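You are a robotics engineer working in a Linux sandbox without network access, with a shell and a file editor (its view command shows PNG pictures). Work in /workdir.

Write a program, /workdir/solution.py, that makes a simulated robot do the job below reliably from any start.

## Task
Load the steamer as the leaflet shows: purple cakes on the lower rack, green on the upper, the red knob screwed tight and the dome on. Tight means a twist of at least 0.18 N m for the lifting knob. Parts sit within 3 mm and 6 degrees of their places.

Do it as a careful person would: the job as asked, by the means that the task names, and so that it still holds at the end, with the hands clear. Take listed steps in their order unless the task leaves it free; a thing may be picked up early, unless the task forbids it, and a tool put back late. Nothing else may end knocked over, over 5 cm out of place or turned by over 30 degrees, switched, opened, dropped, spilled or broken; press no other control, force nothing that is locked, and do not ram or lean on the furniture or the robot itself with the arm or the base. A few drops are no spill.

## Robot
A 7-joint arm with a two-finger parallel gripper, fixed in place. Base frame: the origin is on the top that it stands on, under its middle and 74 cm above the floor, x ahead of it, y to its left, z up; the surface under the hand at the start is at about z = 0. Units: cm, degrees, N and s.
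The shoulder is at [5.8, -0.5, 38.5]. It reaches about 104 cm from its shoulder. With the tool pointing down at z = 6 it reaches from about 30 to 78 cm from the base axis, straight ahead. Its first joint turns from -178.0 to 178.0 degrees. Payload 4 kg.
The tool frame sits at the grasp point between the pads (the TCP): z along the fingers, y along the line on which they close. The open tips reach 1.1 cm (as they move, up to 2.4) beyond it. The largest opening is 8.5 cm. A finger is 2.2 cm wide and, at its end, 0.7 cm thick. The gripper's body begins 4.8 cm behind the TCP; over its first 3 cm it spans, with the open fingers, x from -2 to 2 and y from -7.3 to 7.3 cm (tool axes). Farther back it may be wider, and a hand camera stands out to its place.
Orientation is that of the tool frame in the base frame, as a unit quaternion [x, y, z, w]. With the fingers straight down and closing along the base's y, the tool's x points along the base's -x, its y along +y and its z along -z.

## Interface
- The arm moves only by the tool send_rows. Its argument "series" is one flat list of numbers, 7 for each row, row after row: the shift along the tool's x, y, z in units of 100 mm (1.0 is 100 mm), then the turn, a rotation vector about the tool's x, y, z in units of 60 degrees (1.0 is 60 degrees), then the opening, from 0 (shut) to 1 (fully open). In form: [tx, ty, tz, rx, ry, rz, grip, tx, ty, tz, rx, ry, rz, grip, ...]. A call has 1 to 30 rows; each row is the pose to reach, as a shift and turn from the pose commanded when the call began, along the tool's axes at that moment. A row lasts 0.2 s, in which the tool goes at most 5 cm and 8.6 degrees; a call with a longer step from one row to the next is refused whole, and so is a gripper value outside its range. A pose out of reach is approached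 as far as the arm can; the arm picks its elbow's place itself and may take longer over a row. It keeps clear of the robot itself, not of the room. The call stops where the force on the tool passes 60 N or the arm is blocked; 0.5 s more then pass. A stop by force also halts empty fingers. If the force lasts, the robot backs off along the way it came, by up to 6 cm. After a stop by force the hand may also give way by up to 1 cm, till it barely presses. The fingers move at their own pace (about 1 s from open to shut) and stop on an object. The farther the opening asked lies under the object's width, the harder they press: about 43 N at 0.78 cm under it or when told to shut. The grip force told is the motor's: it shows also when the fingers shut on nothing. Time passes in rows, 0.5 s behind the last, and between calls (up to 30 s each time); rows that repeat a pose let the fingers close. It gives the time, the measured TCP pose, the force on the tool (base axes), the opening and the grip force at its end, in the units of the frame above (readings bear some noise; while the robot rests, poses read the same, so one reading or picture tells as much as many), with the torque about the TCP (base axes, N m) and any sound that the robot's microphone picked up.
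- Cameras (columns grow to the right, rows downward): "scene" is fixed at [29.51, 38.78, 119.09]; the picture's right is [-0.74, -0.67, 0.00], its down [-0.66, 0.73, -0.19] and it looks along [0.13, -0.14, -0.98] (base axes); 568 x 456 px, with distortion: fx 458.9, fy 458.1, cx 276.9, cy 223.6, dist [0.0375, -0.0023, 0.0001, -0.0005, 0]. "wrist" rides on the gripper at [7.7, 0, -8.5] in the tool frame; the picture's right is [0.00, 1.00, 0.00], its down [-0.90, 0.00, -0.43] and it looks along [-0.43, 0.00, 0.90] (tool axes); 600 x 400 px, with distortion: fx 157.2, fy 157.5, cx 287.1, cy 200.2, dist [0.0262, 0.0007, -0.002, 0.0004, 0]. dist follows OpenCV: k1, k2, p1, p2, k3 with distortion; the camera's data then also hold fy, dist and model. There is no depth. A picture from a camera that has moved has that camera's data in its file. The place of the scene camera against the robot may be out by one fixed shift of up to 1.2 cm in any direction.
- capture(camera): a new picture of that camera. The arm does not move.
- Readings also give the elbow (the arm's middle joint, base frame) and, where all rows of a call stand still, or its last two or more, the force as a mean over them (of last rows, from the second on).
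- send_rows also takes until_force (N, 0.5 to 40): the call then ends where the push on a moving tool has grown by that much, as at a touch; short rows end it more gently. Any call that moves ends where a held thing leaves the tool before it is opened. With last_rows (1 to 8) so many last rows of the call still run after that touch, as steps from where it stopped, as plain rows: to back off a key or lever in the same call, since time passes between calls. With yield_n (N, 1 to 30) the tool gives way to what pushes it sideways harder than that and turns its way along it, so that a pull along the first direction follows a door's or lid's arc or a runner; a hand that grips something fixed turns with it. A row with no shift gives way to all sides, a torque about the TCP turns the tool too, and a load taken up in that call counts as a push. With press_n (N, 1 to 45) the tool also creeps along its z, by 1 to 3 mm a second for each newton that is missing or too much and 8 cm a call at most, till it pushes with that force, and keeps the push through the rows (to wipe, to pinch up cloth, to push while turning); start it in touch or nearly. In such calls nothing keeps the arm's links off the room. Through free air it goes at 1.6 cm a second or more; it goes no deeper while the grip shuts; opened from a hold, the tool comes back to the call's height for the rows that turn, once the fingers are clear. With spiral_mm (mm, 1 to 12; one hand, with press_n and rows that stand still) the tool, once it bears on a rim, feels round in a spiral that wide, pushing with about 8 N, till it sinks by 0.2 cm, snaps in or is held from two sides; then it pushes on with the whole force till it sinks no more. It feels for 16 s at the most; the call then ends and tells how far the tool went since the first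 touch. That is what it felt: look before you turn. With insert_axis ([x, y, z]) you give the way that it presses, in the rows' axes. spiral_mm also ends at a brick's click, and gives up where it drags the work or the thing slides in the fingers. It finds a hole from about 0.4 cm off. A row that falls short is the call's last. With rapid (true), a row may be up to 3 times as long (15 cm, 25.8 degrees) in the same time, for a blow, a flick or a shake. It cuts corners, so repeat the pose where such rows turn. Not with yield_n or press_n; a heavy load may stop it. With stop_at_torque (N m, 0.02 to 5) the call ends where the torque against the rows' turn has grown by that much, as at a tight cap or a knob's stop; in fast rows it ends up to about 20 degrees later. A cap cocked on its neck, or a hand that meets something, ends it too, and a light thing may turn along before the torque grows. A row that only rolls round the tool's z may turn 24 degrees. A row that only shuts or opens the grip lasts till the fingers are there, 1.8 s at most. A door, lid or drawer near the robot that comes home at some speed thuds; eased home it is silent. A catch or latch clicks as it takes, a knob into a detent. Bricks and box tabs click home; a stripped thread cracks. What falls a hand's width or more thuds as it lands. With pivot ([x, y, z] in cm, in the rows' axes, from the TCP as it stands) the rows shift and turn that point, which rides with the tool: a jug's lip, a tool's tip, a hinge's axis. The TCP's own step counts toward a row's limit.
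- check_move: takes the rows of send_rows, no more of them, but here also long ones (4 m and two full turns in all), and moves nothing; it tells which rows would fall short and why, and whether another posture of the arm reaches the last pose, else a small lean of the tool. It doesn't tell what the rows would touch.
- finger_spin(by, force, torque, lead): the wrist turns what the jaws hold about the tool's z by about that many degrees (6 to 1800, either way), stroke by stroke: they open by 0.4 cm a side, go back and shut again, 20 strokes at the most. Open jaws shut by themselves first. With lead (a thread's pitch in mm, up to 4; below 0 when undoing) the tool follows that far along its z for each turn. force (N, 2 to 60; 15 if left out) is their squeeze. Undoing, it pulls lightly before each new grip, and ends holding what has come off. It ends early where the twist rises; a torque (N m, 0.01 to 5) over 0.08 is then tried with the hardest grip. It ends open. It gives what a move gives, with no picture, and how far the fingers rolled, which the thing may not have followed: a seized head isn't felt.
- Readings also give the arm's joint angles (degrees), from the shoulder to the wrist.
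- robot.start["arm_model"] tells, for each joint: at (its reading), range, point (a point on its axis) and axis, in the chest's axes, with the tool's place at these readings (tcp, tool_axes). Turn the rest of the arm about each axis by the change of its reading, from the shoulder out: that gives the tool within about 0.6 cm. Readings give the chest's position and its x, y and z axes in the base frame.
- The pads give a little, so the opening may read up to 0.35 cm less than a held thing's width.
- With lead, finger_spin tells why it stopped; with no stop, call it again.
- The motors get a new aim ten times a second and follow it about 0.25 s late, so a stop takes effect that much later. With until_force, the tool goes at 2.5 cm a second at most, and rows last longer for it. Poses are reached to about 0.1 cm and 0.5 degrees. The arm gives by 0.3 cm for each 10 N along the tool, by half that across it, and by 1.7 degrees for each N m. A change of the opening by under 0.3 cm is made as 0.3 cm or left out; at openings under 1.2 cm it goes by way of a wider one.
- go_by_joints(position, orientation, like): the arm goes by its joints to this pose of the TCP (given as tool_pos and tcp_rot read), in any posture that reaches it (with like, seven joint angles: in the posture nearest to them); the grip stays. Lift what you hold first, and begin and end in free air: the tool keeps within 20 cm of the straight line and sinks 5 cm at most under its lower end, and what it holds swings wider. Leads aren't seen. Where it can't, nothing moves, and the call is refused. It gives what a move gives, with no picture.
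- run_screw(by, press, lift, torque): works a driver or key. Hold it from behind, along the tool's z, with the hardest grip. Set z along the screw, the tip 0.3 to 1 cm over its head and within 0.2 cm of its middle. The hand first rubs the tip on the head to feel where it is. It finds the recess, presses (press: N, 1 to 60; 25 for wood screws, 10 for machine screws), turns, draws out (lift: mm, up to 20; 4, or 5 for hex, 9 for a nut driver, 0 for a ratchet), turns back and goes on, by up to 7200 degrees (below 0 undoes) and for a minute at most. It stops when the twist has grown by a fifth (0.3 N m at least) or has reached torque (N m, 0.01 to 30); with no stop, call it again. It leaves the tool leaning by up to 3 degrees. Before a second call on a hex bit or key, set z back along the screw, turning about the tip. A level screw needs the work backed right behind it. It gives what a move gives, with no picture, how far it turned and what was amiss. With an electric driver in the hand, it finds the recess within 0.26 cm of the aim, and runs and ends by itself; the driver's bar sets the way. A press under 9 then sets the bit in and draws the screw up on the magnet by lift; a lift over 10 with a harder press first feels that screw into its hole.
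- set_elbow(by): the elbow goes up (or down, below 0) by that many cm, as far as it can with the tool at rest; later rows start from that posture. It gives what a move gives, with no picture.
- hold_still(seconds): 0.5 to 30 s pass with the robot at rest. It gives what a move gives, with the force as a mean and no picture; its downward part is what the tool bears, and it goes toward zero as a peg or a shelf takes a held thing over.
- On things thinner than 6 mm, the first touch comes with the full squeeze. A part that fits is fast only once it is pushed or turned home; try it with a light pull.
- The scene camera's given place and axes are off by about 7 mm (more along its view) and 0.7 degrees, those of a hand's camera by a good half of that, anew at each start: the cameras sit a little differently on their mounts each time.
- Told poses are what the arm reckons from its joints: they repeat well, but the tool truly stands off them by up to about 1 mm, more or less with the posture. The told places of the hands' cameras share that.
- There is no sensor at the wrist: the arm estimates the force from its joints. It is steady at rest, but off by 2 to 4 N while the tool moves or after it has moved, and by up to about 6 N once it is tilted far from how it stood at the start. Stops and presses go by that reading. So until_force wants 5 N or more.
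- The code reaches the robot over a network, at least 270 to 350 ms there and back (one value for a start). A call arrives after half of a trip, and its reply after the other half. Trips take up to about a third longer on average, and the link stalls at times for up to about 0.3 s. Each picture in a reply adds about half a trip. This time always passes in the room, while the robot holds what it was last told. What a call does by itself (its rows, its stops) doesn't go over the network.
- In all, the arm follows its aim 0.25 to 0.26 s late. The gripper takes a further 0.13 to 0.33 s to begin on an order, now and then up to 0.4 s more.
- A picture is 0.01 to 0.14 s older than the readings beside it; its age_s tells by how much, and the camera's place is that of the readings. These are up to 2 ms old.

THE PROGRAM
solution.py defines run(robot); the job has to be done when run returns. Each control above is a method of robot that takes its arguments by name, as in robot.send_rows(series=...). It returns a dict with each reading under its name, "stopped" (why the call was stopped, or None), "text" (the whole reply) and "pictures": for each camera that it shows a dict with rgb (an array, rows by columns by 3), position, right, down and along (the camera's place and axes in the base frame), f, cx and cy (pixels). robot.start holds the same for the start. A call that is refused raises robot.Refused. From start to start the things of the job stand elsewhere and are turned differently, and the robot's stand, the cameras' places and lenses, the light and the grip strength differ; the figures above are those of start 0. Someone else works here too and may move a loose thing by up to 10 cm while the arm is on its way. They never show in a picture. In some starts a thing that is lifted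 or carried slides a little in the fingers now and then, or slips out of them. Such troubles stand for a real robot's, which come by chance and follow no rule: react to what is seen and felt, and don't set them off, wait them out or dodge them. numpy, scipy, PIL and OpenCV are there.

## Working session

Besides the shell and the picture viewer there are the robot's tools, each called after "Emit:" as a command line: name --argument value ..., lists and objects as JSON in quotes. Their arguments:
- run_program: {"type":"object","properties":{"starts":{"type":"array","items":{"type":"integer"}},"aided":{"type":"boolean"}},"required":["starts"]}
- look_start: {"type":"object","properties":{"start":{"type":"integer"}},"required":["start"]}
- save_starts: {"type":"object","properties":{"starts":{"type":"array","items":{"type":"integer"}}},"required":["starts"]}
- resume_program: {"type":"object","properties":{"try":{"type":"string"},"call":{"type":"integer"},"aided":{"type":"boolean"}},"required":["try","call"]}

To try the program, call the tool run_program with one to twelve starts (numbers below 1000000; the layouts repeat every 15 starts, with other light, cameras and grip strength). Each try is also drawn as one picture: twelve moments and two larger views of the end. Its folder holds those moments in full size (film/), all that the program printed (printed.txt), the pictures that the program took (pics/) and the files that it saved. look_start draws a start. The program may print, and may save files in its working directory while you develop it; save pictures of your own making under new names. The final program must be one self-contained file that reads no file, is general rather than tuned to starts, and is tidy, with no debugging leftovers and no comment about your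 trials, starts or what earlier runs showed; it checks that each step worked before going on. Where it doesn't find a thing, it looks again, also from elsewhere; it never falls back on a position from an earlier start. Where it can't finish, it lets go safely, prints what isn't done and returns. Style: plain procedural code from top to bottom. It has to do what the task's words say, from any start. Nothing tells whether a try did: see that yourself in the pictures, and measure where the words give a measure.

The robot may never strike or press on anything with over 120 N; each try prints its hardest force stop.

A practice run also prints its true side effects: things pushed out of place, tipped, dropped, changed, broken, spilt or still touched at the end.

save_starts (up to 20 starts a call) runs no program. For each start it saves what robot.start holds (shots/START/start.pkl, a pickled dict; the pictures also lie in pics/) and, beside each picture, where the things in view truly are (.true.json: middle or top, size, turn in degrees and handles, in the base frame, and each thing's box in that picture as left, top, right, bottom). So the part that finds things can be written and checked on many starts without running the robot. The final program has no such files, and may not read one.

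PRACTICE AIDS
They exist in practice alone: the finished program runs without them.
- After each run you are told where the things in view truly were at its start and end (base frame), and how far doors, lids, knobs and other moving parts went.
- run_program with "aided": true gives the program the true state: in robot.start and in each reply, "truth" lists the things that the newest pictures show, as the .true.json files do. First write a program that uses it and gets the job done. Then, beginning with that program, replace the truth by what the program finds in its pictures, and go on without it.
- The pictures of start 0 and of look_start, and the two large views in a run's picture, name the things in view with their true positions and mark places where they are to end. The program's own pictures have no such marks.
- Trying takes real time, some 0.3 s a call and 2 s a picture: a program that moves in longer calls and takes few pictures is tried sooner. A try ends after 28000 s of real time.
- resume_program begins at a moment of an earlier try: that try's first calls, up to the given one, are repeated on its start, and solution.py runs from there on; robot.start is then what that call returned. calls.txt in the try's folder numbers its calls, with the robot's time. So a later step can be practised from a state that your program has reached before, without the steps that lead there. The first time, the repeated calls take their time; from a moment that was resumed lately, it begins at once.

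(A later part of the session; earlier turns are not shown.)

View /workdir/dev/a.png

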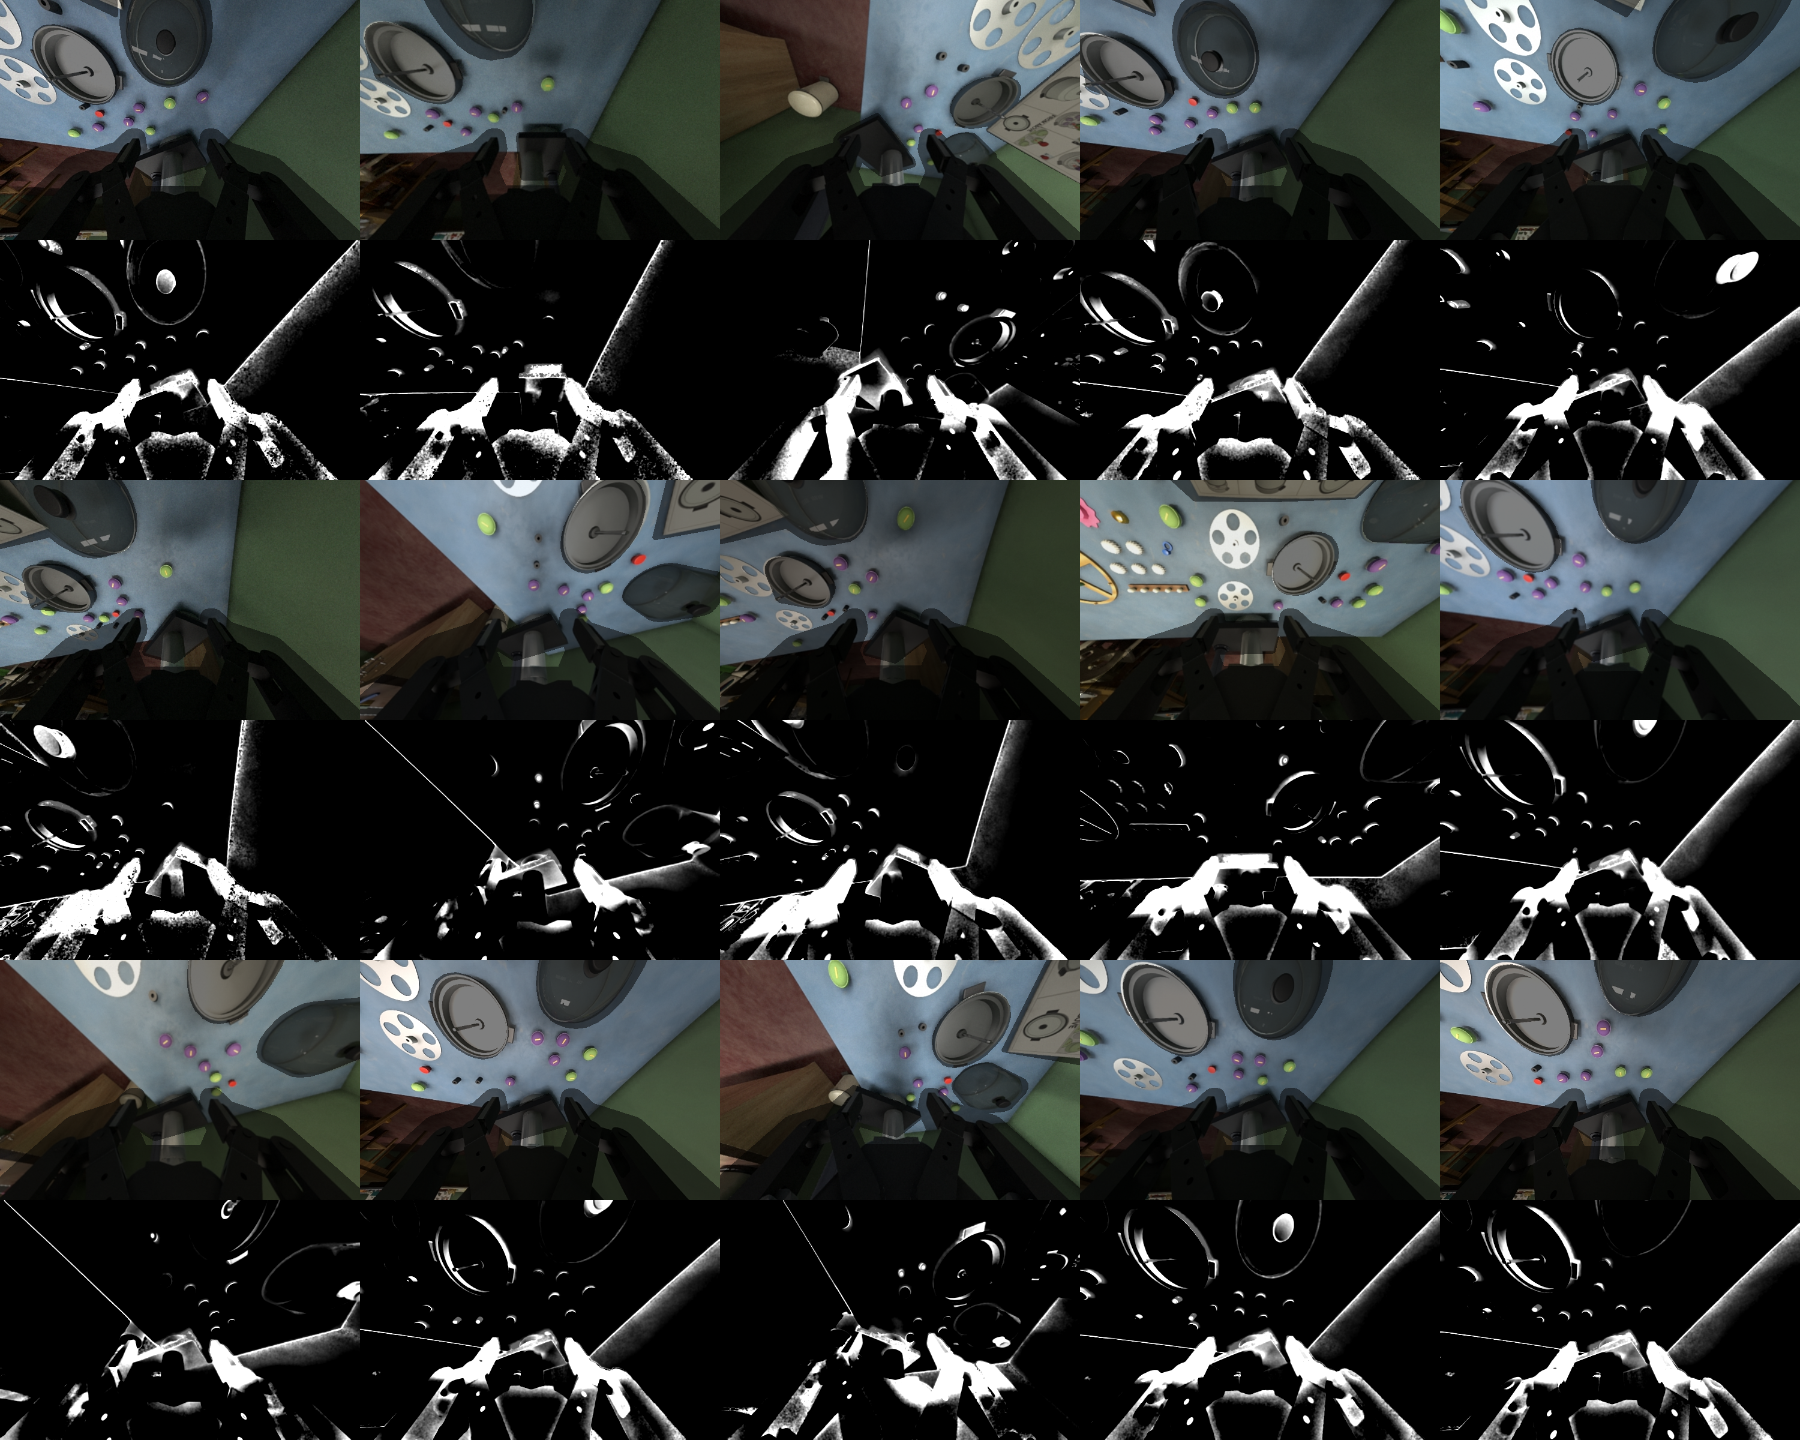

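```bash
cd /workdir/dev; cat mk.sh; wc -l src/*; cat src/a_head.py src/b_pic.py src/c_find.py
```

```text
#!/bin/bash
cd /workdir; cat dev/src/*.py > dev/main.py
if [ "$1" = clean ]; then cp dev/main.py solution.py; else cat dev/main.py dev/dbg.py > solution.py; fi
python3 -m pyflakes dev/main.py 2>/dev/null; python3 -m py_compile solution.py; wc -l dev/main.py
   92 src/a_head.py
   97 src/b_pic.py
   76 src/c_find.py
  240 src/d_move.py
   33 src/e_survey.py
   10 src/z_run.py
  548 total
"""Load the rice cake steamer as its leaflet shows.

The order is: spacer, lower rack, five purple cakes, spacer, upper rack, five green cakes,
red knob, dome. All is found with the cameras. Units are cm, degrees and N, in the base frame.
The hand's attitude is given by its face (the compass direction of the tool's x, where the
camera sits) and its lean (how far the fingers tip from straight down toward that side).
"""
from types import SimpleNamespace

import cv2
import numpy as np
from scipy.optimize import least_squares
from scipy.spatial.transform import Rotation

# The robot
SHOULDER = np.array([6.0, 0.0, 38.5])
UPPER_ARM, FOREARM, HAND = 42.08, 31.43, 30.95
WIDEST = 8.5
UP = np.array([0.0, 0.0, 1.0])
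STAND = np.array([(0, 0, 11, 7), (6, 0, 5, 45), (-5, 18, 4, 150)], float)  # foot, first link and mast
PLATE = np.array([(1, 0, 0, 12), (-1, 0, 0, 9), (0, 1, 0, 22.5), (0, -1, 0, 12), (0, 0, 1, 10), (0, 0, -1, -7)], float)

# What the program knows so far; run() fills it in.
W = SimpleNamespace()


class Trouble(Exception):
    """A step cannot be done."""


# ---------------------------------------------------------------- geometry

def wrap(angle, period=360.0):
    return (angle + period / 2) % period - period / 2


def toward(angle):
    """Level unit vector(s) in a compass direction."""
    a = np.radians(angle)
    return np.stack([np.cos(a), np.sin(a), 0 * a], -1)


def bearing(vector):
    return np.degrees(np.arctan2(vector[1], vector[0]))


def at(place, z):
    return np.array([place[0], place[1], z], float)


def apart(a, b):
    """Level distance."""
    return np.hypot(a[0] - b[0], a[1] - b[1])


def circle(radius, z, count):
    return radius * toward(np.arange(count) * 360.0 / count) + z * UP


def attitude(face, lean=0.0):
    return Rotation.from_euler("ZY", [face, -lean], degrees=True).as_matrix() * [1, -1, -1]


def ramp(value, zero, one):
    return np.clip((value - zero) / (one - zero), 0, 1)


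def fingertip(gap):
    """How far the tips reach beyond the TCP at this opening."""
    return 2.47 - 0.0235 * (gap - 0.9) ** 2


# How each kind shows from above: colour, height, radius of its core, radii of a ring round it
# that should not have that colour, and how much that ring counts.
SPOTS = {"pan": [("grey", 4.45, 10.0, 10.8, 12.3, 1.0), ("bright", 4.45, 10.0, 10.8, 12.3, 1.0)],
         "dome": [("black", 14.5, 1.4, 3.2, 4.4, 1.0), ("grey", 7.0, 9.0, 12.0, 14.0, 0.5)],
         "rack": [("grey", 0.2, 8.2, 8.8, 9.9, 1.0)],
         "spacer": [("black", 1.7, 0.8, 2.2, 3.1, 2.0)],
         "knob": [("red", 2.0, 1.2, 2.4, 3.3, 2.0)],
         "purple cake": [("purple", 2.6, 1.9, 3.0, 3.8, 1.5)],
         "green cake": [("green", 2.6, 1.9, 3.0, 3.8, 1.5)]}

# The kinds as convex solids of revolution, each given by rings (radius, height).
CUP = [[(1.7, 0), (1.95, 1.55)], [(2.335, 1.6), (2.335, 2.5)], [(2.14, 2.7), (1.95, 3.15), (1.45, 3.52), (0.75, 3.75), (0, 3.8)]]
SOLIDS = {"pan": [[(9.3, 0), (10.3, 4.45)], [(0.4, 4.45), (0.4, 13.4)]],
          "dome": [[(9.6, 0), (9.6, 10.5), (2, 12.6)], [(1.8, 13.9), (1.8, 15.2)]],
          "rack": [[(8.37, 0), (8.37, 0.2)], [(1.1, 0.2), (1.1, 2.3)]],
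          "spacer": [[(1.1, 0), (1.1, 3.1)]],
          "knob": [[(1.08, 0), (1.08, 1.35)], [(1.58, 1.35), (1.58, 2.25), (1.43, 2.4)]],
          "purple cake": CUP, "green cake": CUP}


# ---------------------------------------------------------------- pictures

def log_colour(rgb):
    """Red against green, blue against green, and brightness, all as logarithms."""
    red, green, blue = cv2.split(np.log(cv2.GaussianBlur(rgb.astype(np.float32), (0, 0), 0.9) + 8))
    return red - green, blue - green, (red + green + blue) / 3


def table_tint(rgb):
    """The colour of the blue table top in this camera."""
    a, b, light = log_colour(rgb)
    lit = light > np.log(45)
    bluest = lit & (b - a > np.percentile((b - a)[lit], 80))
    return np.median(a[bluest]), np.median(b[bluest])


def make_view(picture, tint):
    """A picture with its camera and, for each colour, a map of how well the pixels match it."""
    a, b, light = log_colour(picture["rgb"])
    a, b = a - tint[0], b - tint[1]
    off = np.hypot(a, b)
    table = ramp(off, 0.13, 0.07)
    grey = (1 - table) * ramp(np.hypot(a - 0.16, b + 0.16), 0.3, 0.2)
    lit, weight = (cv2.resize(cv2.GaussianBlur(cv2.resize(image, (75, 50), interpolation=cv2.INTER_AREA), (0, 0), 2.5), a.shape[::-1])
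                   for image in ((table + 0.003) * light, table + 0.003))
    shade = lit / weight - light  # how much darker than the table near by
    axes = np.c_[picture["right"], picture["down"], picture["along"]]
    return SimpleNamespace(
        origin=np.array(picture["position"], float), axes=Rotation.from_matrix(axes).as_matrix(),
        focal=np.array([picture["f"], picture["fy"]]), middle=np.array([picture["cx"], picture["cy"]]),
        dist=picture["dist"], clear=np.ones_like(a), on_hand=False,
        smooth=np.sqrt(cv2.GaussianBlur(picture["rgb"].astype(np.float32), (0, 0), 0.6) + 4),
        colours={
            "table": table,
            "grey": grey,
            "bright": grey * ramp(shade, 0.0, -0.3),
            "floor": ramp(a, 0.28, 0.38) * ramp(b, 0.0, -0.06),
            "green": ramp(-b - abs(a), 0.28, 0.45),
            "purple": ramp(a, 0.2, 0.33) * ramp(b, -0.02, 0.1),
            "red": ramp(a, 0.4, 0.55) * ramp(b, 0.1, 0.0) * ramp(b, -0.7, -0.5),
            "black": ramp(shade, 0.15, 0.55) * ramp(off, 0.45, 0.35) * (1 - 0.6 * table)})


def camera(view, mount=None):
    """Place and axes of a view's camera, with the hand camera's mounting error taken out."""
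    if not view.on_hand:
        return view.origin, view.axes
    mount = W.mount if mount is None else mount
    return view.origin + view.axes @ mount[:3], view.axes @ Rotation.from_rotvec(mount[3:], degrees=True).as_matrix()


def project(view, points, mount=None):
    """Pixels of points; those behind or far beside the camera fall outside the picture."""
    origin, axes = camera(view, mount)
    local = (points - origin) @ axes
    x, y = (np.clip(local[..., i] / np.maximum(local[..., 2], 1e-3), -3, 3) for i in (0, 1))
    k1, k2, p1, p2 = view.dist[:4]
    r2 = x * x + y * y
    k = 1 + k1 * np.minimum(r2, 6) + k2 * np.minimum(r2, 6) ** 2
    bent = np.stack([x * k + 2 * p1 * x * y + p2 * (r2 + 2 * x * x), y * k + p1 * (r2 + 2 * y * y) + 2 * p2 * x * y], -1)
    return bent * view.focal + view.middle


def sample(image, pixels):
    """Values of an image at a 2-D array of pixels; zero outside."""
    return cv2.remap(image, pixels.astype(np.float32), None, cv2.INTER_LINEAR)


def level_grid(middle, half, step):
    """Points of a square on the table; rows run along y and columns along x."""
    line = np.arange(-half, half + step / 2, step)
    x, y = np.meshgrid(middle[0] + line, middle[1] + line)
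    return np.stack([x, y, 0 * x], -1)


def colour_share(views, colour, grid):
    """For each grid point, the share of the views that see this colour there, and how many see it."""
    total, count = 0, 0
    for view in views:
        pixels = project(view, grid)
        seen = sample(view.clear, pixels)
        total, count = total + seen * sample(view.colours[colour], pixels), count + seen
    return total / np.maximum(count, 1e-3), count


def find_table(views):
    """Corners of the convex outline round the robot and the table top, as far as that has been seen."""
    grid = level_grid((50, 0), 100, 1.0)
    share, _ = colour_share(views, "table", grid)
    mask = cv2.morphologyEx((share > 0.45).astype(np.uint8), cv2.MORPH_OPEN, np.ones((4, 4), np.uint8))
    _, labels, stats, _ = cv2.connectedComponentsWithStats(mask)
    areas = stats[1:, cv2.CC_STAT_AREA]
    top = np.isin(labels, 1 + np.flatnonzero(areas > 0.2 * areas.max()))
    outline = cv2.convexHull(np.vstack([grid[top], SHOULDER + circle(17, 0, 12)])[:, :2].astype(np.float32))
    return cv2.approxPolyDP(outline, 1.0, True)[:, 0].astype(float)


# ---------------------------------------------------------------- finding things

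def ring_filter(inner, outer, step):
    line = np.arange(-int(outer / step), int(outer / step) + 1) * step
    radius = np.hypot(*np.meshgrid(line, line))
    ring = ((radius >= inner) & (radius <= outer)).astype(np.float32)
    return ring / ring.sum()


def spot_score(views, grid, colour, z, core, inner, outer, strict):
    points, step = grid + z * UP, grid[0, 1, 0] - grid[0, 0, 0]
    total, weights = 0, 0
    for view in views:
        pixels = project(view, points)
        seen = sample(view.clear, pixels)
        match = seen * sample(view.colours[colour], pixels)
        (hit, inside), (spill, around) = ([cv2.filter2D(image, -1, ring_filter(*radii, step)) for image in (match, seen)]
                                          for radii in ((0, core), (inner, outer)))
        sight = camera(view)[0] - points
        weight = ramp(inside, 0.4, 0.9) * ramp(around, 0.1, 0.4) * (sight[..., 2] / np.linalg.norm(sight, axis=-1)) ** 4
        total = total + weight * (hit / (inside + 1e-3) - strict * spill / (around + 1e-3))
        weights = weights + weight
    return total / (weights + 0.04)


def evidence(views, kind, grid):
    """For each grid point, how much the views look as if a thing of this kind stood there (up to 1)."""
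    return np.mean([spot_score(views, grid, *spot) for spot in SPOTS[kind]], 0)


def peaks(score, grid, count, spacing):
    """The best few places of a score map, with their scores."""
    score, found = score.copy(), []
    for _ in range(count):
        best = np.unravel_index(score.argmax(), score.shape)
        away = np.linalg.norm(grid - grid[best], axis=-1)
        weight = np.maximum(score - 0.8 * score[best], 0) * (away < spacing / 2) + 1e-9 * (away == 0)
        found.append(((grid * weight[..., None]).sum((0, 1)) / weight.sum(), float(score[best])))
        score[away < spacing] = -1
    return found


def find_leaflets(views, grid):
    """The leaflet stands, each as the middle of its foot and the direction in which it leans back."""
    paper, table = colour_share(views, "grey", grid)[0], colour_share(views, "table", grid)[0]
    x, y = np.meshgrid(*[np.arange(-28, 28.5, grid[0, 1, 0] - grid[0, 0, 0])] * 2)
    best, backs = np.full(paper.shape, -1.0), np.zeros(paper.shape)
    for angle in range(0, 360, 3):
        back, side = x * toward(angle)[0] + y * toward(angle)[1], abs(y * toward(angle)[0] - x * toward(angle)[1])
        parts = [(paper - table, (back > 0) & (back < 3) & (side < 20.5)), (paper - table, (back > 0) & (back < 12) & (side < 19)),
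                 (table - paper, (back < 0) & (back > -2) & (side < 20.5)), (table - paper, (abs(back - 1) < 2) & (abs(side - 23) < 1.5))]
        score = np.mean([cv2.filter2D(image, -1, (area / area.sum()).astype(np.float32)) for image, area in parts], 0)
        best, backs = np.maximum(best, score), np.where(score > best, angle, backs)
    found = []
    for place, score in peaks(best, grid, 3, 35):
        cell = np.unravel_index(np.linalg.norm(grid - place, axis=-1).argmin(), best.shape)
        found.append((place, backs[cell], score))
    return found


def leaflet_corners(foot, back):
    return np.array([foot + side * toward(back + 90) + depth * toward(back) + z * UP
                     for side in (-21.5, 21.5) for depth, z in ((0, 0), (0, 0.6), (15.2, 27), (17, 27), (19, 0))])


def body_points(kind, place):
    return np.vstack([place + circle(r, z, 24) for solid in SOLIDS[kind] for r, z in solid])


def on_table(grid, margin):
    mask = np.zeros(grid.shape[:2], np.uint8)
    step = grid[0, 1, 0] - grid[0, 0, 0]
    cv2.fillConvexPoly(mask, np.round((W.table - grid[0, 0, :2]) / step).astype(np.int32), 1)
    return (cv2.distanceTransform(mask, cv2.DIST_L2, 3) * step > margin) & (block_distance(grid + 8 * UP, PLATE) > -1)
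```

```bash
cd /workdir/dev; cat src/d_move.py src/e_survey.py src/z_run.py; cat dbg.py
```

```text
# ---------------------------------------------------------------- room to move
# A stance of the hand is (x, y, z, face, lean).

def stance(place, z, face, lean=0.0):
    return np.array([place[0], place[1], z, face, lean], float)


def raised(hand, by):
    return hand + [0, 0, by, 0, 0]


def heading(place):
    return bearing(place[:2] - SHOULDER[:2])


def arm_posture(hand):
    """Joint angles, wrist and elbow for a stance, with the elbow on top."""
    axes = attitude(*hand[3:])
    wrist = hand[:3] - HAND * axes[:, 2]
    span = wrist - SHOULDER
    bend = np.arccos(np.clip((span @ span - UPPER_ARM ** 2 - FOREARM ** 2) / (2 * UPPER_ARM * FOREARM), -1, 1))
    lift = np.arctan2(np.hypot(*span[:2]), span[2]) - np.arctan2(FOREARM * np.sin(bend), UPPER_ARM + FOREARM * np.cos(bend))
    swing = bearing(span)
    elbow = SHOULDER + UPPER_ARM * (np.sin(lift) * toward(swing) + np.cos(lift) * UP)
    rest = Rotation.from_euler("ZY", [np.radians(swing), lift + bend]).as_matrix().T @ axes * [-1, -1, 1]
    twist = wrap(-bearing(rest[:, 2]), 180)
    rest = Rotation.from_euler("z", twist, degrees=True).as_matrix() @ rest
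    nod, roll = np.degrees(np.arctan2([rest[0, 2], -rest[1, 0]], [rest[2, 2], rest[1, 1]]))
    return np.array([swing, np.degrees(lift), 0, np.degrees(bend), twist, nod, roll]), wrist, elbow


def reachable(hand, spare=0.0):
    joints, wrist, _ = arm_posture(hand)
    return 25 + 2 * spare < np.linalg.norm(wrist - SHOULDER) < 73.1 - spare and abs(joints[5]) < 112


def hand_balls(gap):
    """The hand as balls (x, y, z, radius) in the tool frame."""
    y, tip = gap / 2, fingertip(gap)
    finger = [(x, y + 0.38, tip - d, 0.4) for x in (-0.72, 0, 0.72) for d in (0.4, 1.0, 1.7)]
    finger += [(x, y + 0.65, tip - 2.7, 0.7) for x in (-0.5, 0.5)] + [(0, y + 1.2, tip - 3.9, 1.3)]
    finger += [(x, y + 1.8, tip - 5.4, 1.3) for x in (-0.7, 0.7)]
    finger += [(0, y / 2 + 3.0, -6.3, 1.9), (0, 4.7, -8.7, 2.0), (0, 2.2, -7.5, 2.1), (5.5, 2.8, -15, 2.5)]
    body = [(0, 0, -7.5, 2.1), (8.2, 0, -9.7, 2.0), (5.2, 0, -11, 2.0), (-4.2, 0, -10, 2.1), (5.5, 0, -15, 2.5)]
    body += [(0, 0, z, 4.1) for z in (-11.5, -15, -19, -23)] + [(0, 0, z, 5.5) for z in (-28, -32)]
    return np.vstack([finger, np.array(finger) * [1, -1, 1, 1], body])


def block_distance(points, block):
    """Distance from a convex block given as planes (outward normal, offset)."""
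    return (points @ block[:, :3].T - block[:, 3]).max(-1)


def plane(normal, point):
    return np.r_[normal, np.dot(normal, point)]


def post_distance(points, posts):
    """Distance from the nearest of some upright cylinders (x, y, radius, top)."""
    flat = points.reshape(-1, 3)
    least = np.full(len(flat), 50.0)
    for start in range(0, len(flat), 500):
        some = flat[start:start + 500]
        low, high = some.min(0) - 8, some.max(0) + 8
        near = posts[(posts[:, 3] > low[2]) & ((posts[:, :2] + posts[:, 2:3] > low[:2]) & (posts[:, :2] - posts[:, 2:3] < high[:2])).all(1)]
        side = np.hypot(some[:, :1] - near[:, 0], some[:, 1:2] - near[:, 1]) - near[:, 2]
        over = some[:, 2:] - near[:, 3]
        gap = np.hypot(np.maximum(side, 0), np.maximum(over, 0)) + np.minimum(np.maximum(side, over), 0)
        least[start:start + 500] = gap.min(1, initial=50.0)
    return least.reshape(points.shape[:-1])


def room_around(balls, but=None):
    """Free room round each ball (x, y, z, radius); the thing `but` is no obstacle."""
    points = balls[..., :3]
    posts = [STAND, W.clutter]
    posts += [[(*t.place[:2], r, t.place[2] + top) for r, top in bulk(t)] for t in W.things if t is not but and t is not W.held]
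    room = post_distance(points, np.vstack(posts))
    for block in [PLATE] + W.walls + W.leaflets:
        room = np.minimum(room, block_distance(points, block) - 0.7)
    return room - balls[..., 3]


def clearance(hands, gap, but=None, load=None):
    """Least free room round the hand and the forearm, and round the load (balls in the tool frame), per stance."""
    own = hand_balls(gap)
    local = own if load is None else np.vstack([own, load])
    balls = []
    for hand in hands:
        _, wrist, elbow = arm_posture(hand)
        forearm = np.linspace(wrist, elbow, 6)[1:]
        balls.append(np.vstack([np.c_[forearm, np.full(5, 5.5)],
                                np.c_[local[:, :3] @ attitude(*hand[3:]).T + hand[:3], local[:, 3]]]))
    balls = np.array(balls)
    over_table = (balls[:, :5 + len(own), 2] - balls[:, :5 + len(own), 3]).min(1)
    return np.minimum(room_around(balls, but).min(1), np.where(over_table > 0.25, 50, -1))


def to_polar(hand):
    return np.array([apart(hand, SHOULDER), heading(hand), hand[2], wrap(hand[3] - heading(hand)), hand[4]])


def from_polar(polar):
    return stance(SHOULDER + polar[0] * toward(polar[1]), polar[2], polar[1] + polar[3], polar[4])


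def effort(a, b):
    """Rows that the leg between two polar stances takes at full speed."""
    d = b - a
    length = np.linalg.norm([d[0], np.radians(d[1]) * max(a[0], b[0]), d[2]])
    return max(length / 4.7, np.hypot(d[1] + d[3], d[4]) / 8.0)


def route(start, goal, gap, load=None, but=None):
    """The lowest free way between two stances, as polar stances: up, round the base, and down."""
    first, last = to_polar(start), to_polar(goal)
    if abs(W.reading["joint angles"][4]) < 90 and abs(first[3] - W.reading["joint angles"][6]) > 250:
        first[3] -= 360 * np.sign(first[3])
    ends = clearance([start, goal], gap, but, load)
    for height in np.arange(max(start[2], goal[2]), max(start[2], goal[2], 41) + 1, 2.5):
        tops = [np.r_[end[:2], height, end[3:]] for end in (first, last)]
        for top in tops:
            while top[0] > 45 and not reachable(from_polar(top)):
                top[0] -= 1
        legs = [first, *tops, last]
        hands = [from_polar(p) for a, b in zip(legs, legs[1:]) for p in np.linspace(a, b, int(2.5 * effort(a, b)) + 2)[1:]]
        need = [min(1.5, *(room - 0.4 + 0.25 * apart(hand, end) for room, end in zip(ends, (start, goal)))) for hand in hands]
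        if all(reachable(hand, -0.2) for hand in hands[1:]) and (clearance(hands, gap, but, load) > need).all():
            return legs
    return None


# ---------------------------------------------------------------- moving

def tool_pose():
    return np.array(W.reading["tool_pos"], float), Rotation.from_quat(W.reading["tcp_rot"]).as_matrix()


def hand_now():
    place, axes = tool_pose()
    return stance(place, place[2], bearing(axes[:, 1]) + 90, np.degrees(np.arctan2(axes[2, 0], -axes[2, 2])))


def note(reading):
    """Keep a reply, and notice when a held thing is gone."""
    W.reading = reading
    if W.held and (reading["finger_gap"] < W.held.width - 0.6 or reading["grip_force"] < 3):
        kind, W.held = W.held.kind, None
        raise Trouble(f"the {kind} slipped out of the fingers")


def rows_for(hands):
    place, axes = tool_pose()
    series = []
    for hand in hands:
        turn = Rotation.from_matrix(axes.T @ attitude(*hand[3:])).as_rotvec(degrees=True)
        series += [*((hand[:3] - place) @ axes / 10), *(turn / 60), W.opening / WIDEST]
    return [float(value) for value in series]


def shift(goal, step=2.5, guard=None):
    """A straight move. With a guard (N) it ends at a touch; tells whether it did."""
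    while True:
        start = hand_now()
        change = np.r_[goal[:3] - start[:3], wrap(goal[3:] - start[3:])]
        count = int(max(np.linalg.norm(change[:3]) / step, np.hypot(*change[3:]) / 6)) + 1
        hands = [start + change * (k + 1) / count for k in range(min(count, 30))]
        note(W.robot.send_rows(series=rows_for(hands), **({"until_force": guard} if guard else {})))
        if W.reading["stopped"] and guard:
            return True
        if W.reading["stopped"] or np.linalg.norm(hand_now()[:3] - hands[-1][:3]) > 0.8:
            raise Trouble("a move was cut short")
        if count <= 30:
            return False


def sweep(a, b):
    """One leg of a route, in parts that start and stop softly."""
    rows = effort(a, b) * (2.0 if W.held else 1.3)
    parts = int(max(rows / 28, abs(b[3] - a[3]) / 100, abs(b[3] + b[1] - a[3] - a[1]) / 140)) + 1
    time = np.linspace(0, 1, int(rows / parts) + 3)[1:]
    for part in range(parts):
        shares = (part + time - np.sin(2 * np.pi * time) * 0.045) / parts
        hands = [from_polar(a + (b - a) * share) for share in shares]
        note(W.robot.send_rows(series=rows_for(hands)))
        if W.reading["stopped"] or np.linalg.norm(hand_now()[:3] - hands[-1][:3]) > 1.0:
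            raise Trouble("a move was cut short")
        sag = arm_posture(hand_now())[2] - W.reading["elbow"]
        if np.linalg.norm(sag) > 7:
            note(W.robot.set_elbow(by=float(sag[2]) + 0.5))


def travel(goal, but=None):
    """Go to a stance by a free way."""
    legs = route(hand_now(), goal, max(W.opening, W.reading["finger_gap"]), W.held and W.held.load, but)
    if legs is None:
        raise Trouble("there is no free way for the hand")
    for a, b in zip(legs, legs[1:]):
        if effort(a, b) > 0.08:
            sweep(a, b)


def set_fingers(opening):
    W.opening = opening
    note(W.robot.send_rows(series=[0.0] * 6 + [opening / WIDEST]))


def hide(view, points, margin):
    """Mark the outline of some points as hidden in a view."""
    origin, axes = camera(view)
    points = ((points[:, None] + points) / 2).reshape(-1, 3) if len(points) < 12 else points
    points = points[(points - origin) @ axes[:, 2] > 0.3]
    if len(points) < 3:
        return
    outline = cv2.convexHull(np.round(project(view, points)).astype(np.int32))
    cv2.fillConvexPoly(view.clear, outline, 0)
    if margin:
        cv2.polylines(view.clear, [outline], True, 0, 2 * margin)


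def hand_view(picture):
    """A view from the hand camera, with the fingers and the robot's stand marked as hiding what is behind."""
    view = make_view(picture, W.tint)
    view.on_hand, view.hand = True, hand_now()
    place, axes = tool_pose()
    y, tip = W.reading["finger_gap"] / 2, fingertip(W.reading["finger_gap"])
    pad = [(x, y + dy, tip - dz) for x in (-1.1, 1.1) for dy, dz in ((0, 0), (0.75, 0), (0, 3.8), (1.4, 3.0))]
    links = [(x, *yz) for x in (-1.9, 1.9) for yz in ((y + 0.3, tip - 3.0), (y + 3.0, tip - 4.6), (7.0, -8.5), (0.5, -7.0))]
    palm = [(x, side, z) for x in (-2, 2.2) for side in (-1, 3.5) for z in (-5.6, -9)]
    hide(view, np.array([(x, y, z) for x in (-9, 12) for y in (-12, 22.5) for z in (7, 10)]), 4)
    for part in (pad, links, palm):
        for side in (1, -1):
            hide(view, np.array(part) * [1, side, 1] @ axes.T + place, 2 if W.mount.any() else 12)
    return view


def look():
    return hand_view(W.robot.capture(camera="wrist")["pictures"]["wrist"])


# ---------------------------------------------------------------- the survey

def find_walls(views):
    """Take walls to stand all along the table's outline, except where the floor shows beyond it."""
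    W.table, W.walls = find_table(views), []
    corners = np.c_[W.table, np.zeros(len(W.table))]
    for a, b in zip(corners, np.roll(corners, -1, 0)):
        inward = toward(bearing(b - a) + 90)
        inward *= np.sign(inward @ (corners.mean(0) - a))
        beyond = np.array([np.linspace(a, b, 20) - out * inward for out in (4, 8)])
        if colour_share(views, "floor", beyond)[0].mean() < 0.15:
            W.walls.append(plane(inward, a)[None])


def survey(turn=0):
    """Pictures of the whole table from above, taken only where the hand is known to have room."""
    views = []
    angles = np.arange(-120, 91, 30) + turn
    posts = [(33, angle, -10) for angle in angles[::-1]] + [(58, angle, 20) for angle in angles]
    for _ in range(2):
        for radius, angle, lean in list(posts):
            for nearer in (0, 6, 12):
                goal = stance(SHOULDER + (radius - nearer) * toward(angle), 31, angle, lean)
                over_table = cv2.pointPolygonTest(W.table.astype(np.float32), tuple(goal[:2]), True) > -4
                if over_table and reachable(goal, 1) and clearance([goal], WIDEST)[0] > 2 and route(hand_now(), goal, WIDEST):
                    travel(goal)
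                    views.append(look())
                    posts.remove((radius, angle, lean))
                    find_walls(W.views + views)
                    break
    return views


def run(robot):
    start = robot.start
    W.robot, W.reading, W.opening, W.held = robot, start, WIDEST, None
    W.mount, W.things, W.clutter, W.leaflets = np.zeros(6), [], np.zeros((0, 4)), []
    scene, wrist = start["pictures"]["scene"], start["pictures"]["wrist"]
    W.tint = table_tint(wrist["rgb"][:220])
    W.views = [make_view(scene, table_tint(scene["rgb"])), hand_view(wrist)]
    find_walls(W.views)
    shift(stance(hand_now(), 31, *hand_now()[3:]))
    survey()


# ---- development logging
import pickle as _pk, time as _tm, traceback as _tb
np.set_printoptions(precision=2, suppress=True, linewidth=170)
_run = run
_log = open('trace.txt', 'w')
def dbg(*a): print(*a, file=_log, flush=True)
class _Spy:
    def __init__(s, r): s.r = r; s.start = r.start; s.Refused = r.Refused; s.n = 0; s.pics = {}
    def __getattr__(s, name):
        def f(**kw):
            s.n += 1
            who = '>'.join(fr.name for fr in _tb.extract_stack()[:-1] if 'solution' in fr.filename and fr.name not in ('run', '<module>'))
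            try: r = getattr(s.r, name)(**kw)
            except s.r.Refused as e:
                dbg(s.n, who, name, 'REFUSED', e, kw); raise
            if name == 'capture':
                s.pics[s.n] = dict(pic={k: v for k, v in r['pictures'][kw['camera']].items() if k != 'rgb'}, reading={k: v for k, v in W.reading.items() if k not in ('pictures', 'truth')}, mount=W.mount.copy(), truth=r.get('truth'), who=who, tint=W.tint)
                dbg(s.n, who, 'capture')
                if W.held and r.get('truth'):
                    T = r['truth']['things'] if isinstance(r['truth'], dict) else r['truth']; p, R = tool_pose()
                    t = min(T, key=lambda t: np.linalg.norm(np.array(t['centre']) - p))
                    dbg('     TRUTH held', t['name'], (np.array(t['centre']) - p) @ R, 'tilt', t['tilt'], 'yaw', round(wrap(t['yaw'] - hand_now()[3])))
            elif name == 'check_move': dbg(s.n, who, 'check', r['text'][:200].replace('\n', '|'))
            else:
                old = W.reading; W.reading = r; h = hand_now(); W.reading = old
                extra = [l[:110] for l in r['text'].split('\n') if l.split(':')[0] not in ('clock', 'tool_pos', 'tcp_rot', 'contact_force', 'torque', 'finger_gap', 'grip_force', 'joint angles', 'elbow', 'chest position', 'chest axes', "joints allow a turn about the tool's z of", 'mean force', 'truth')]
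                dbg(s.n, who, name if name != 'send_rows' else len(kw['series']) // 7, {k: round(v, 2) for k, v in kw.items() if isinstance(v, (int, float))} or '', 't%.0f' % r['clock'], h, np.round(r['joint angles']).astype(int), 'F', r['contact_force'], r['finger_gap'], r['grip_force'], extra or '')
            return r
        return f
def run(robot):
    spy = _Spy(robot); t = _tm.process_time()
    try: _run(spy)
    finally:
        _pk.dump(dict(pics=spy.pics, start={k: v for k, v in robot.start.items()}), open('log.pkl', 'wb')); dbg('cpu', _tm.process_time() - t)
```

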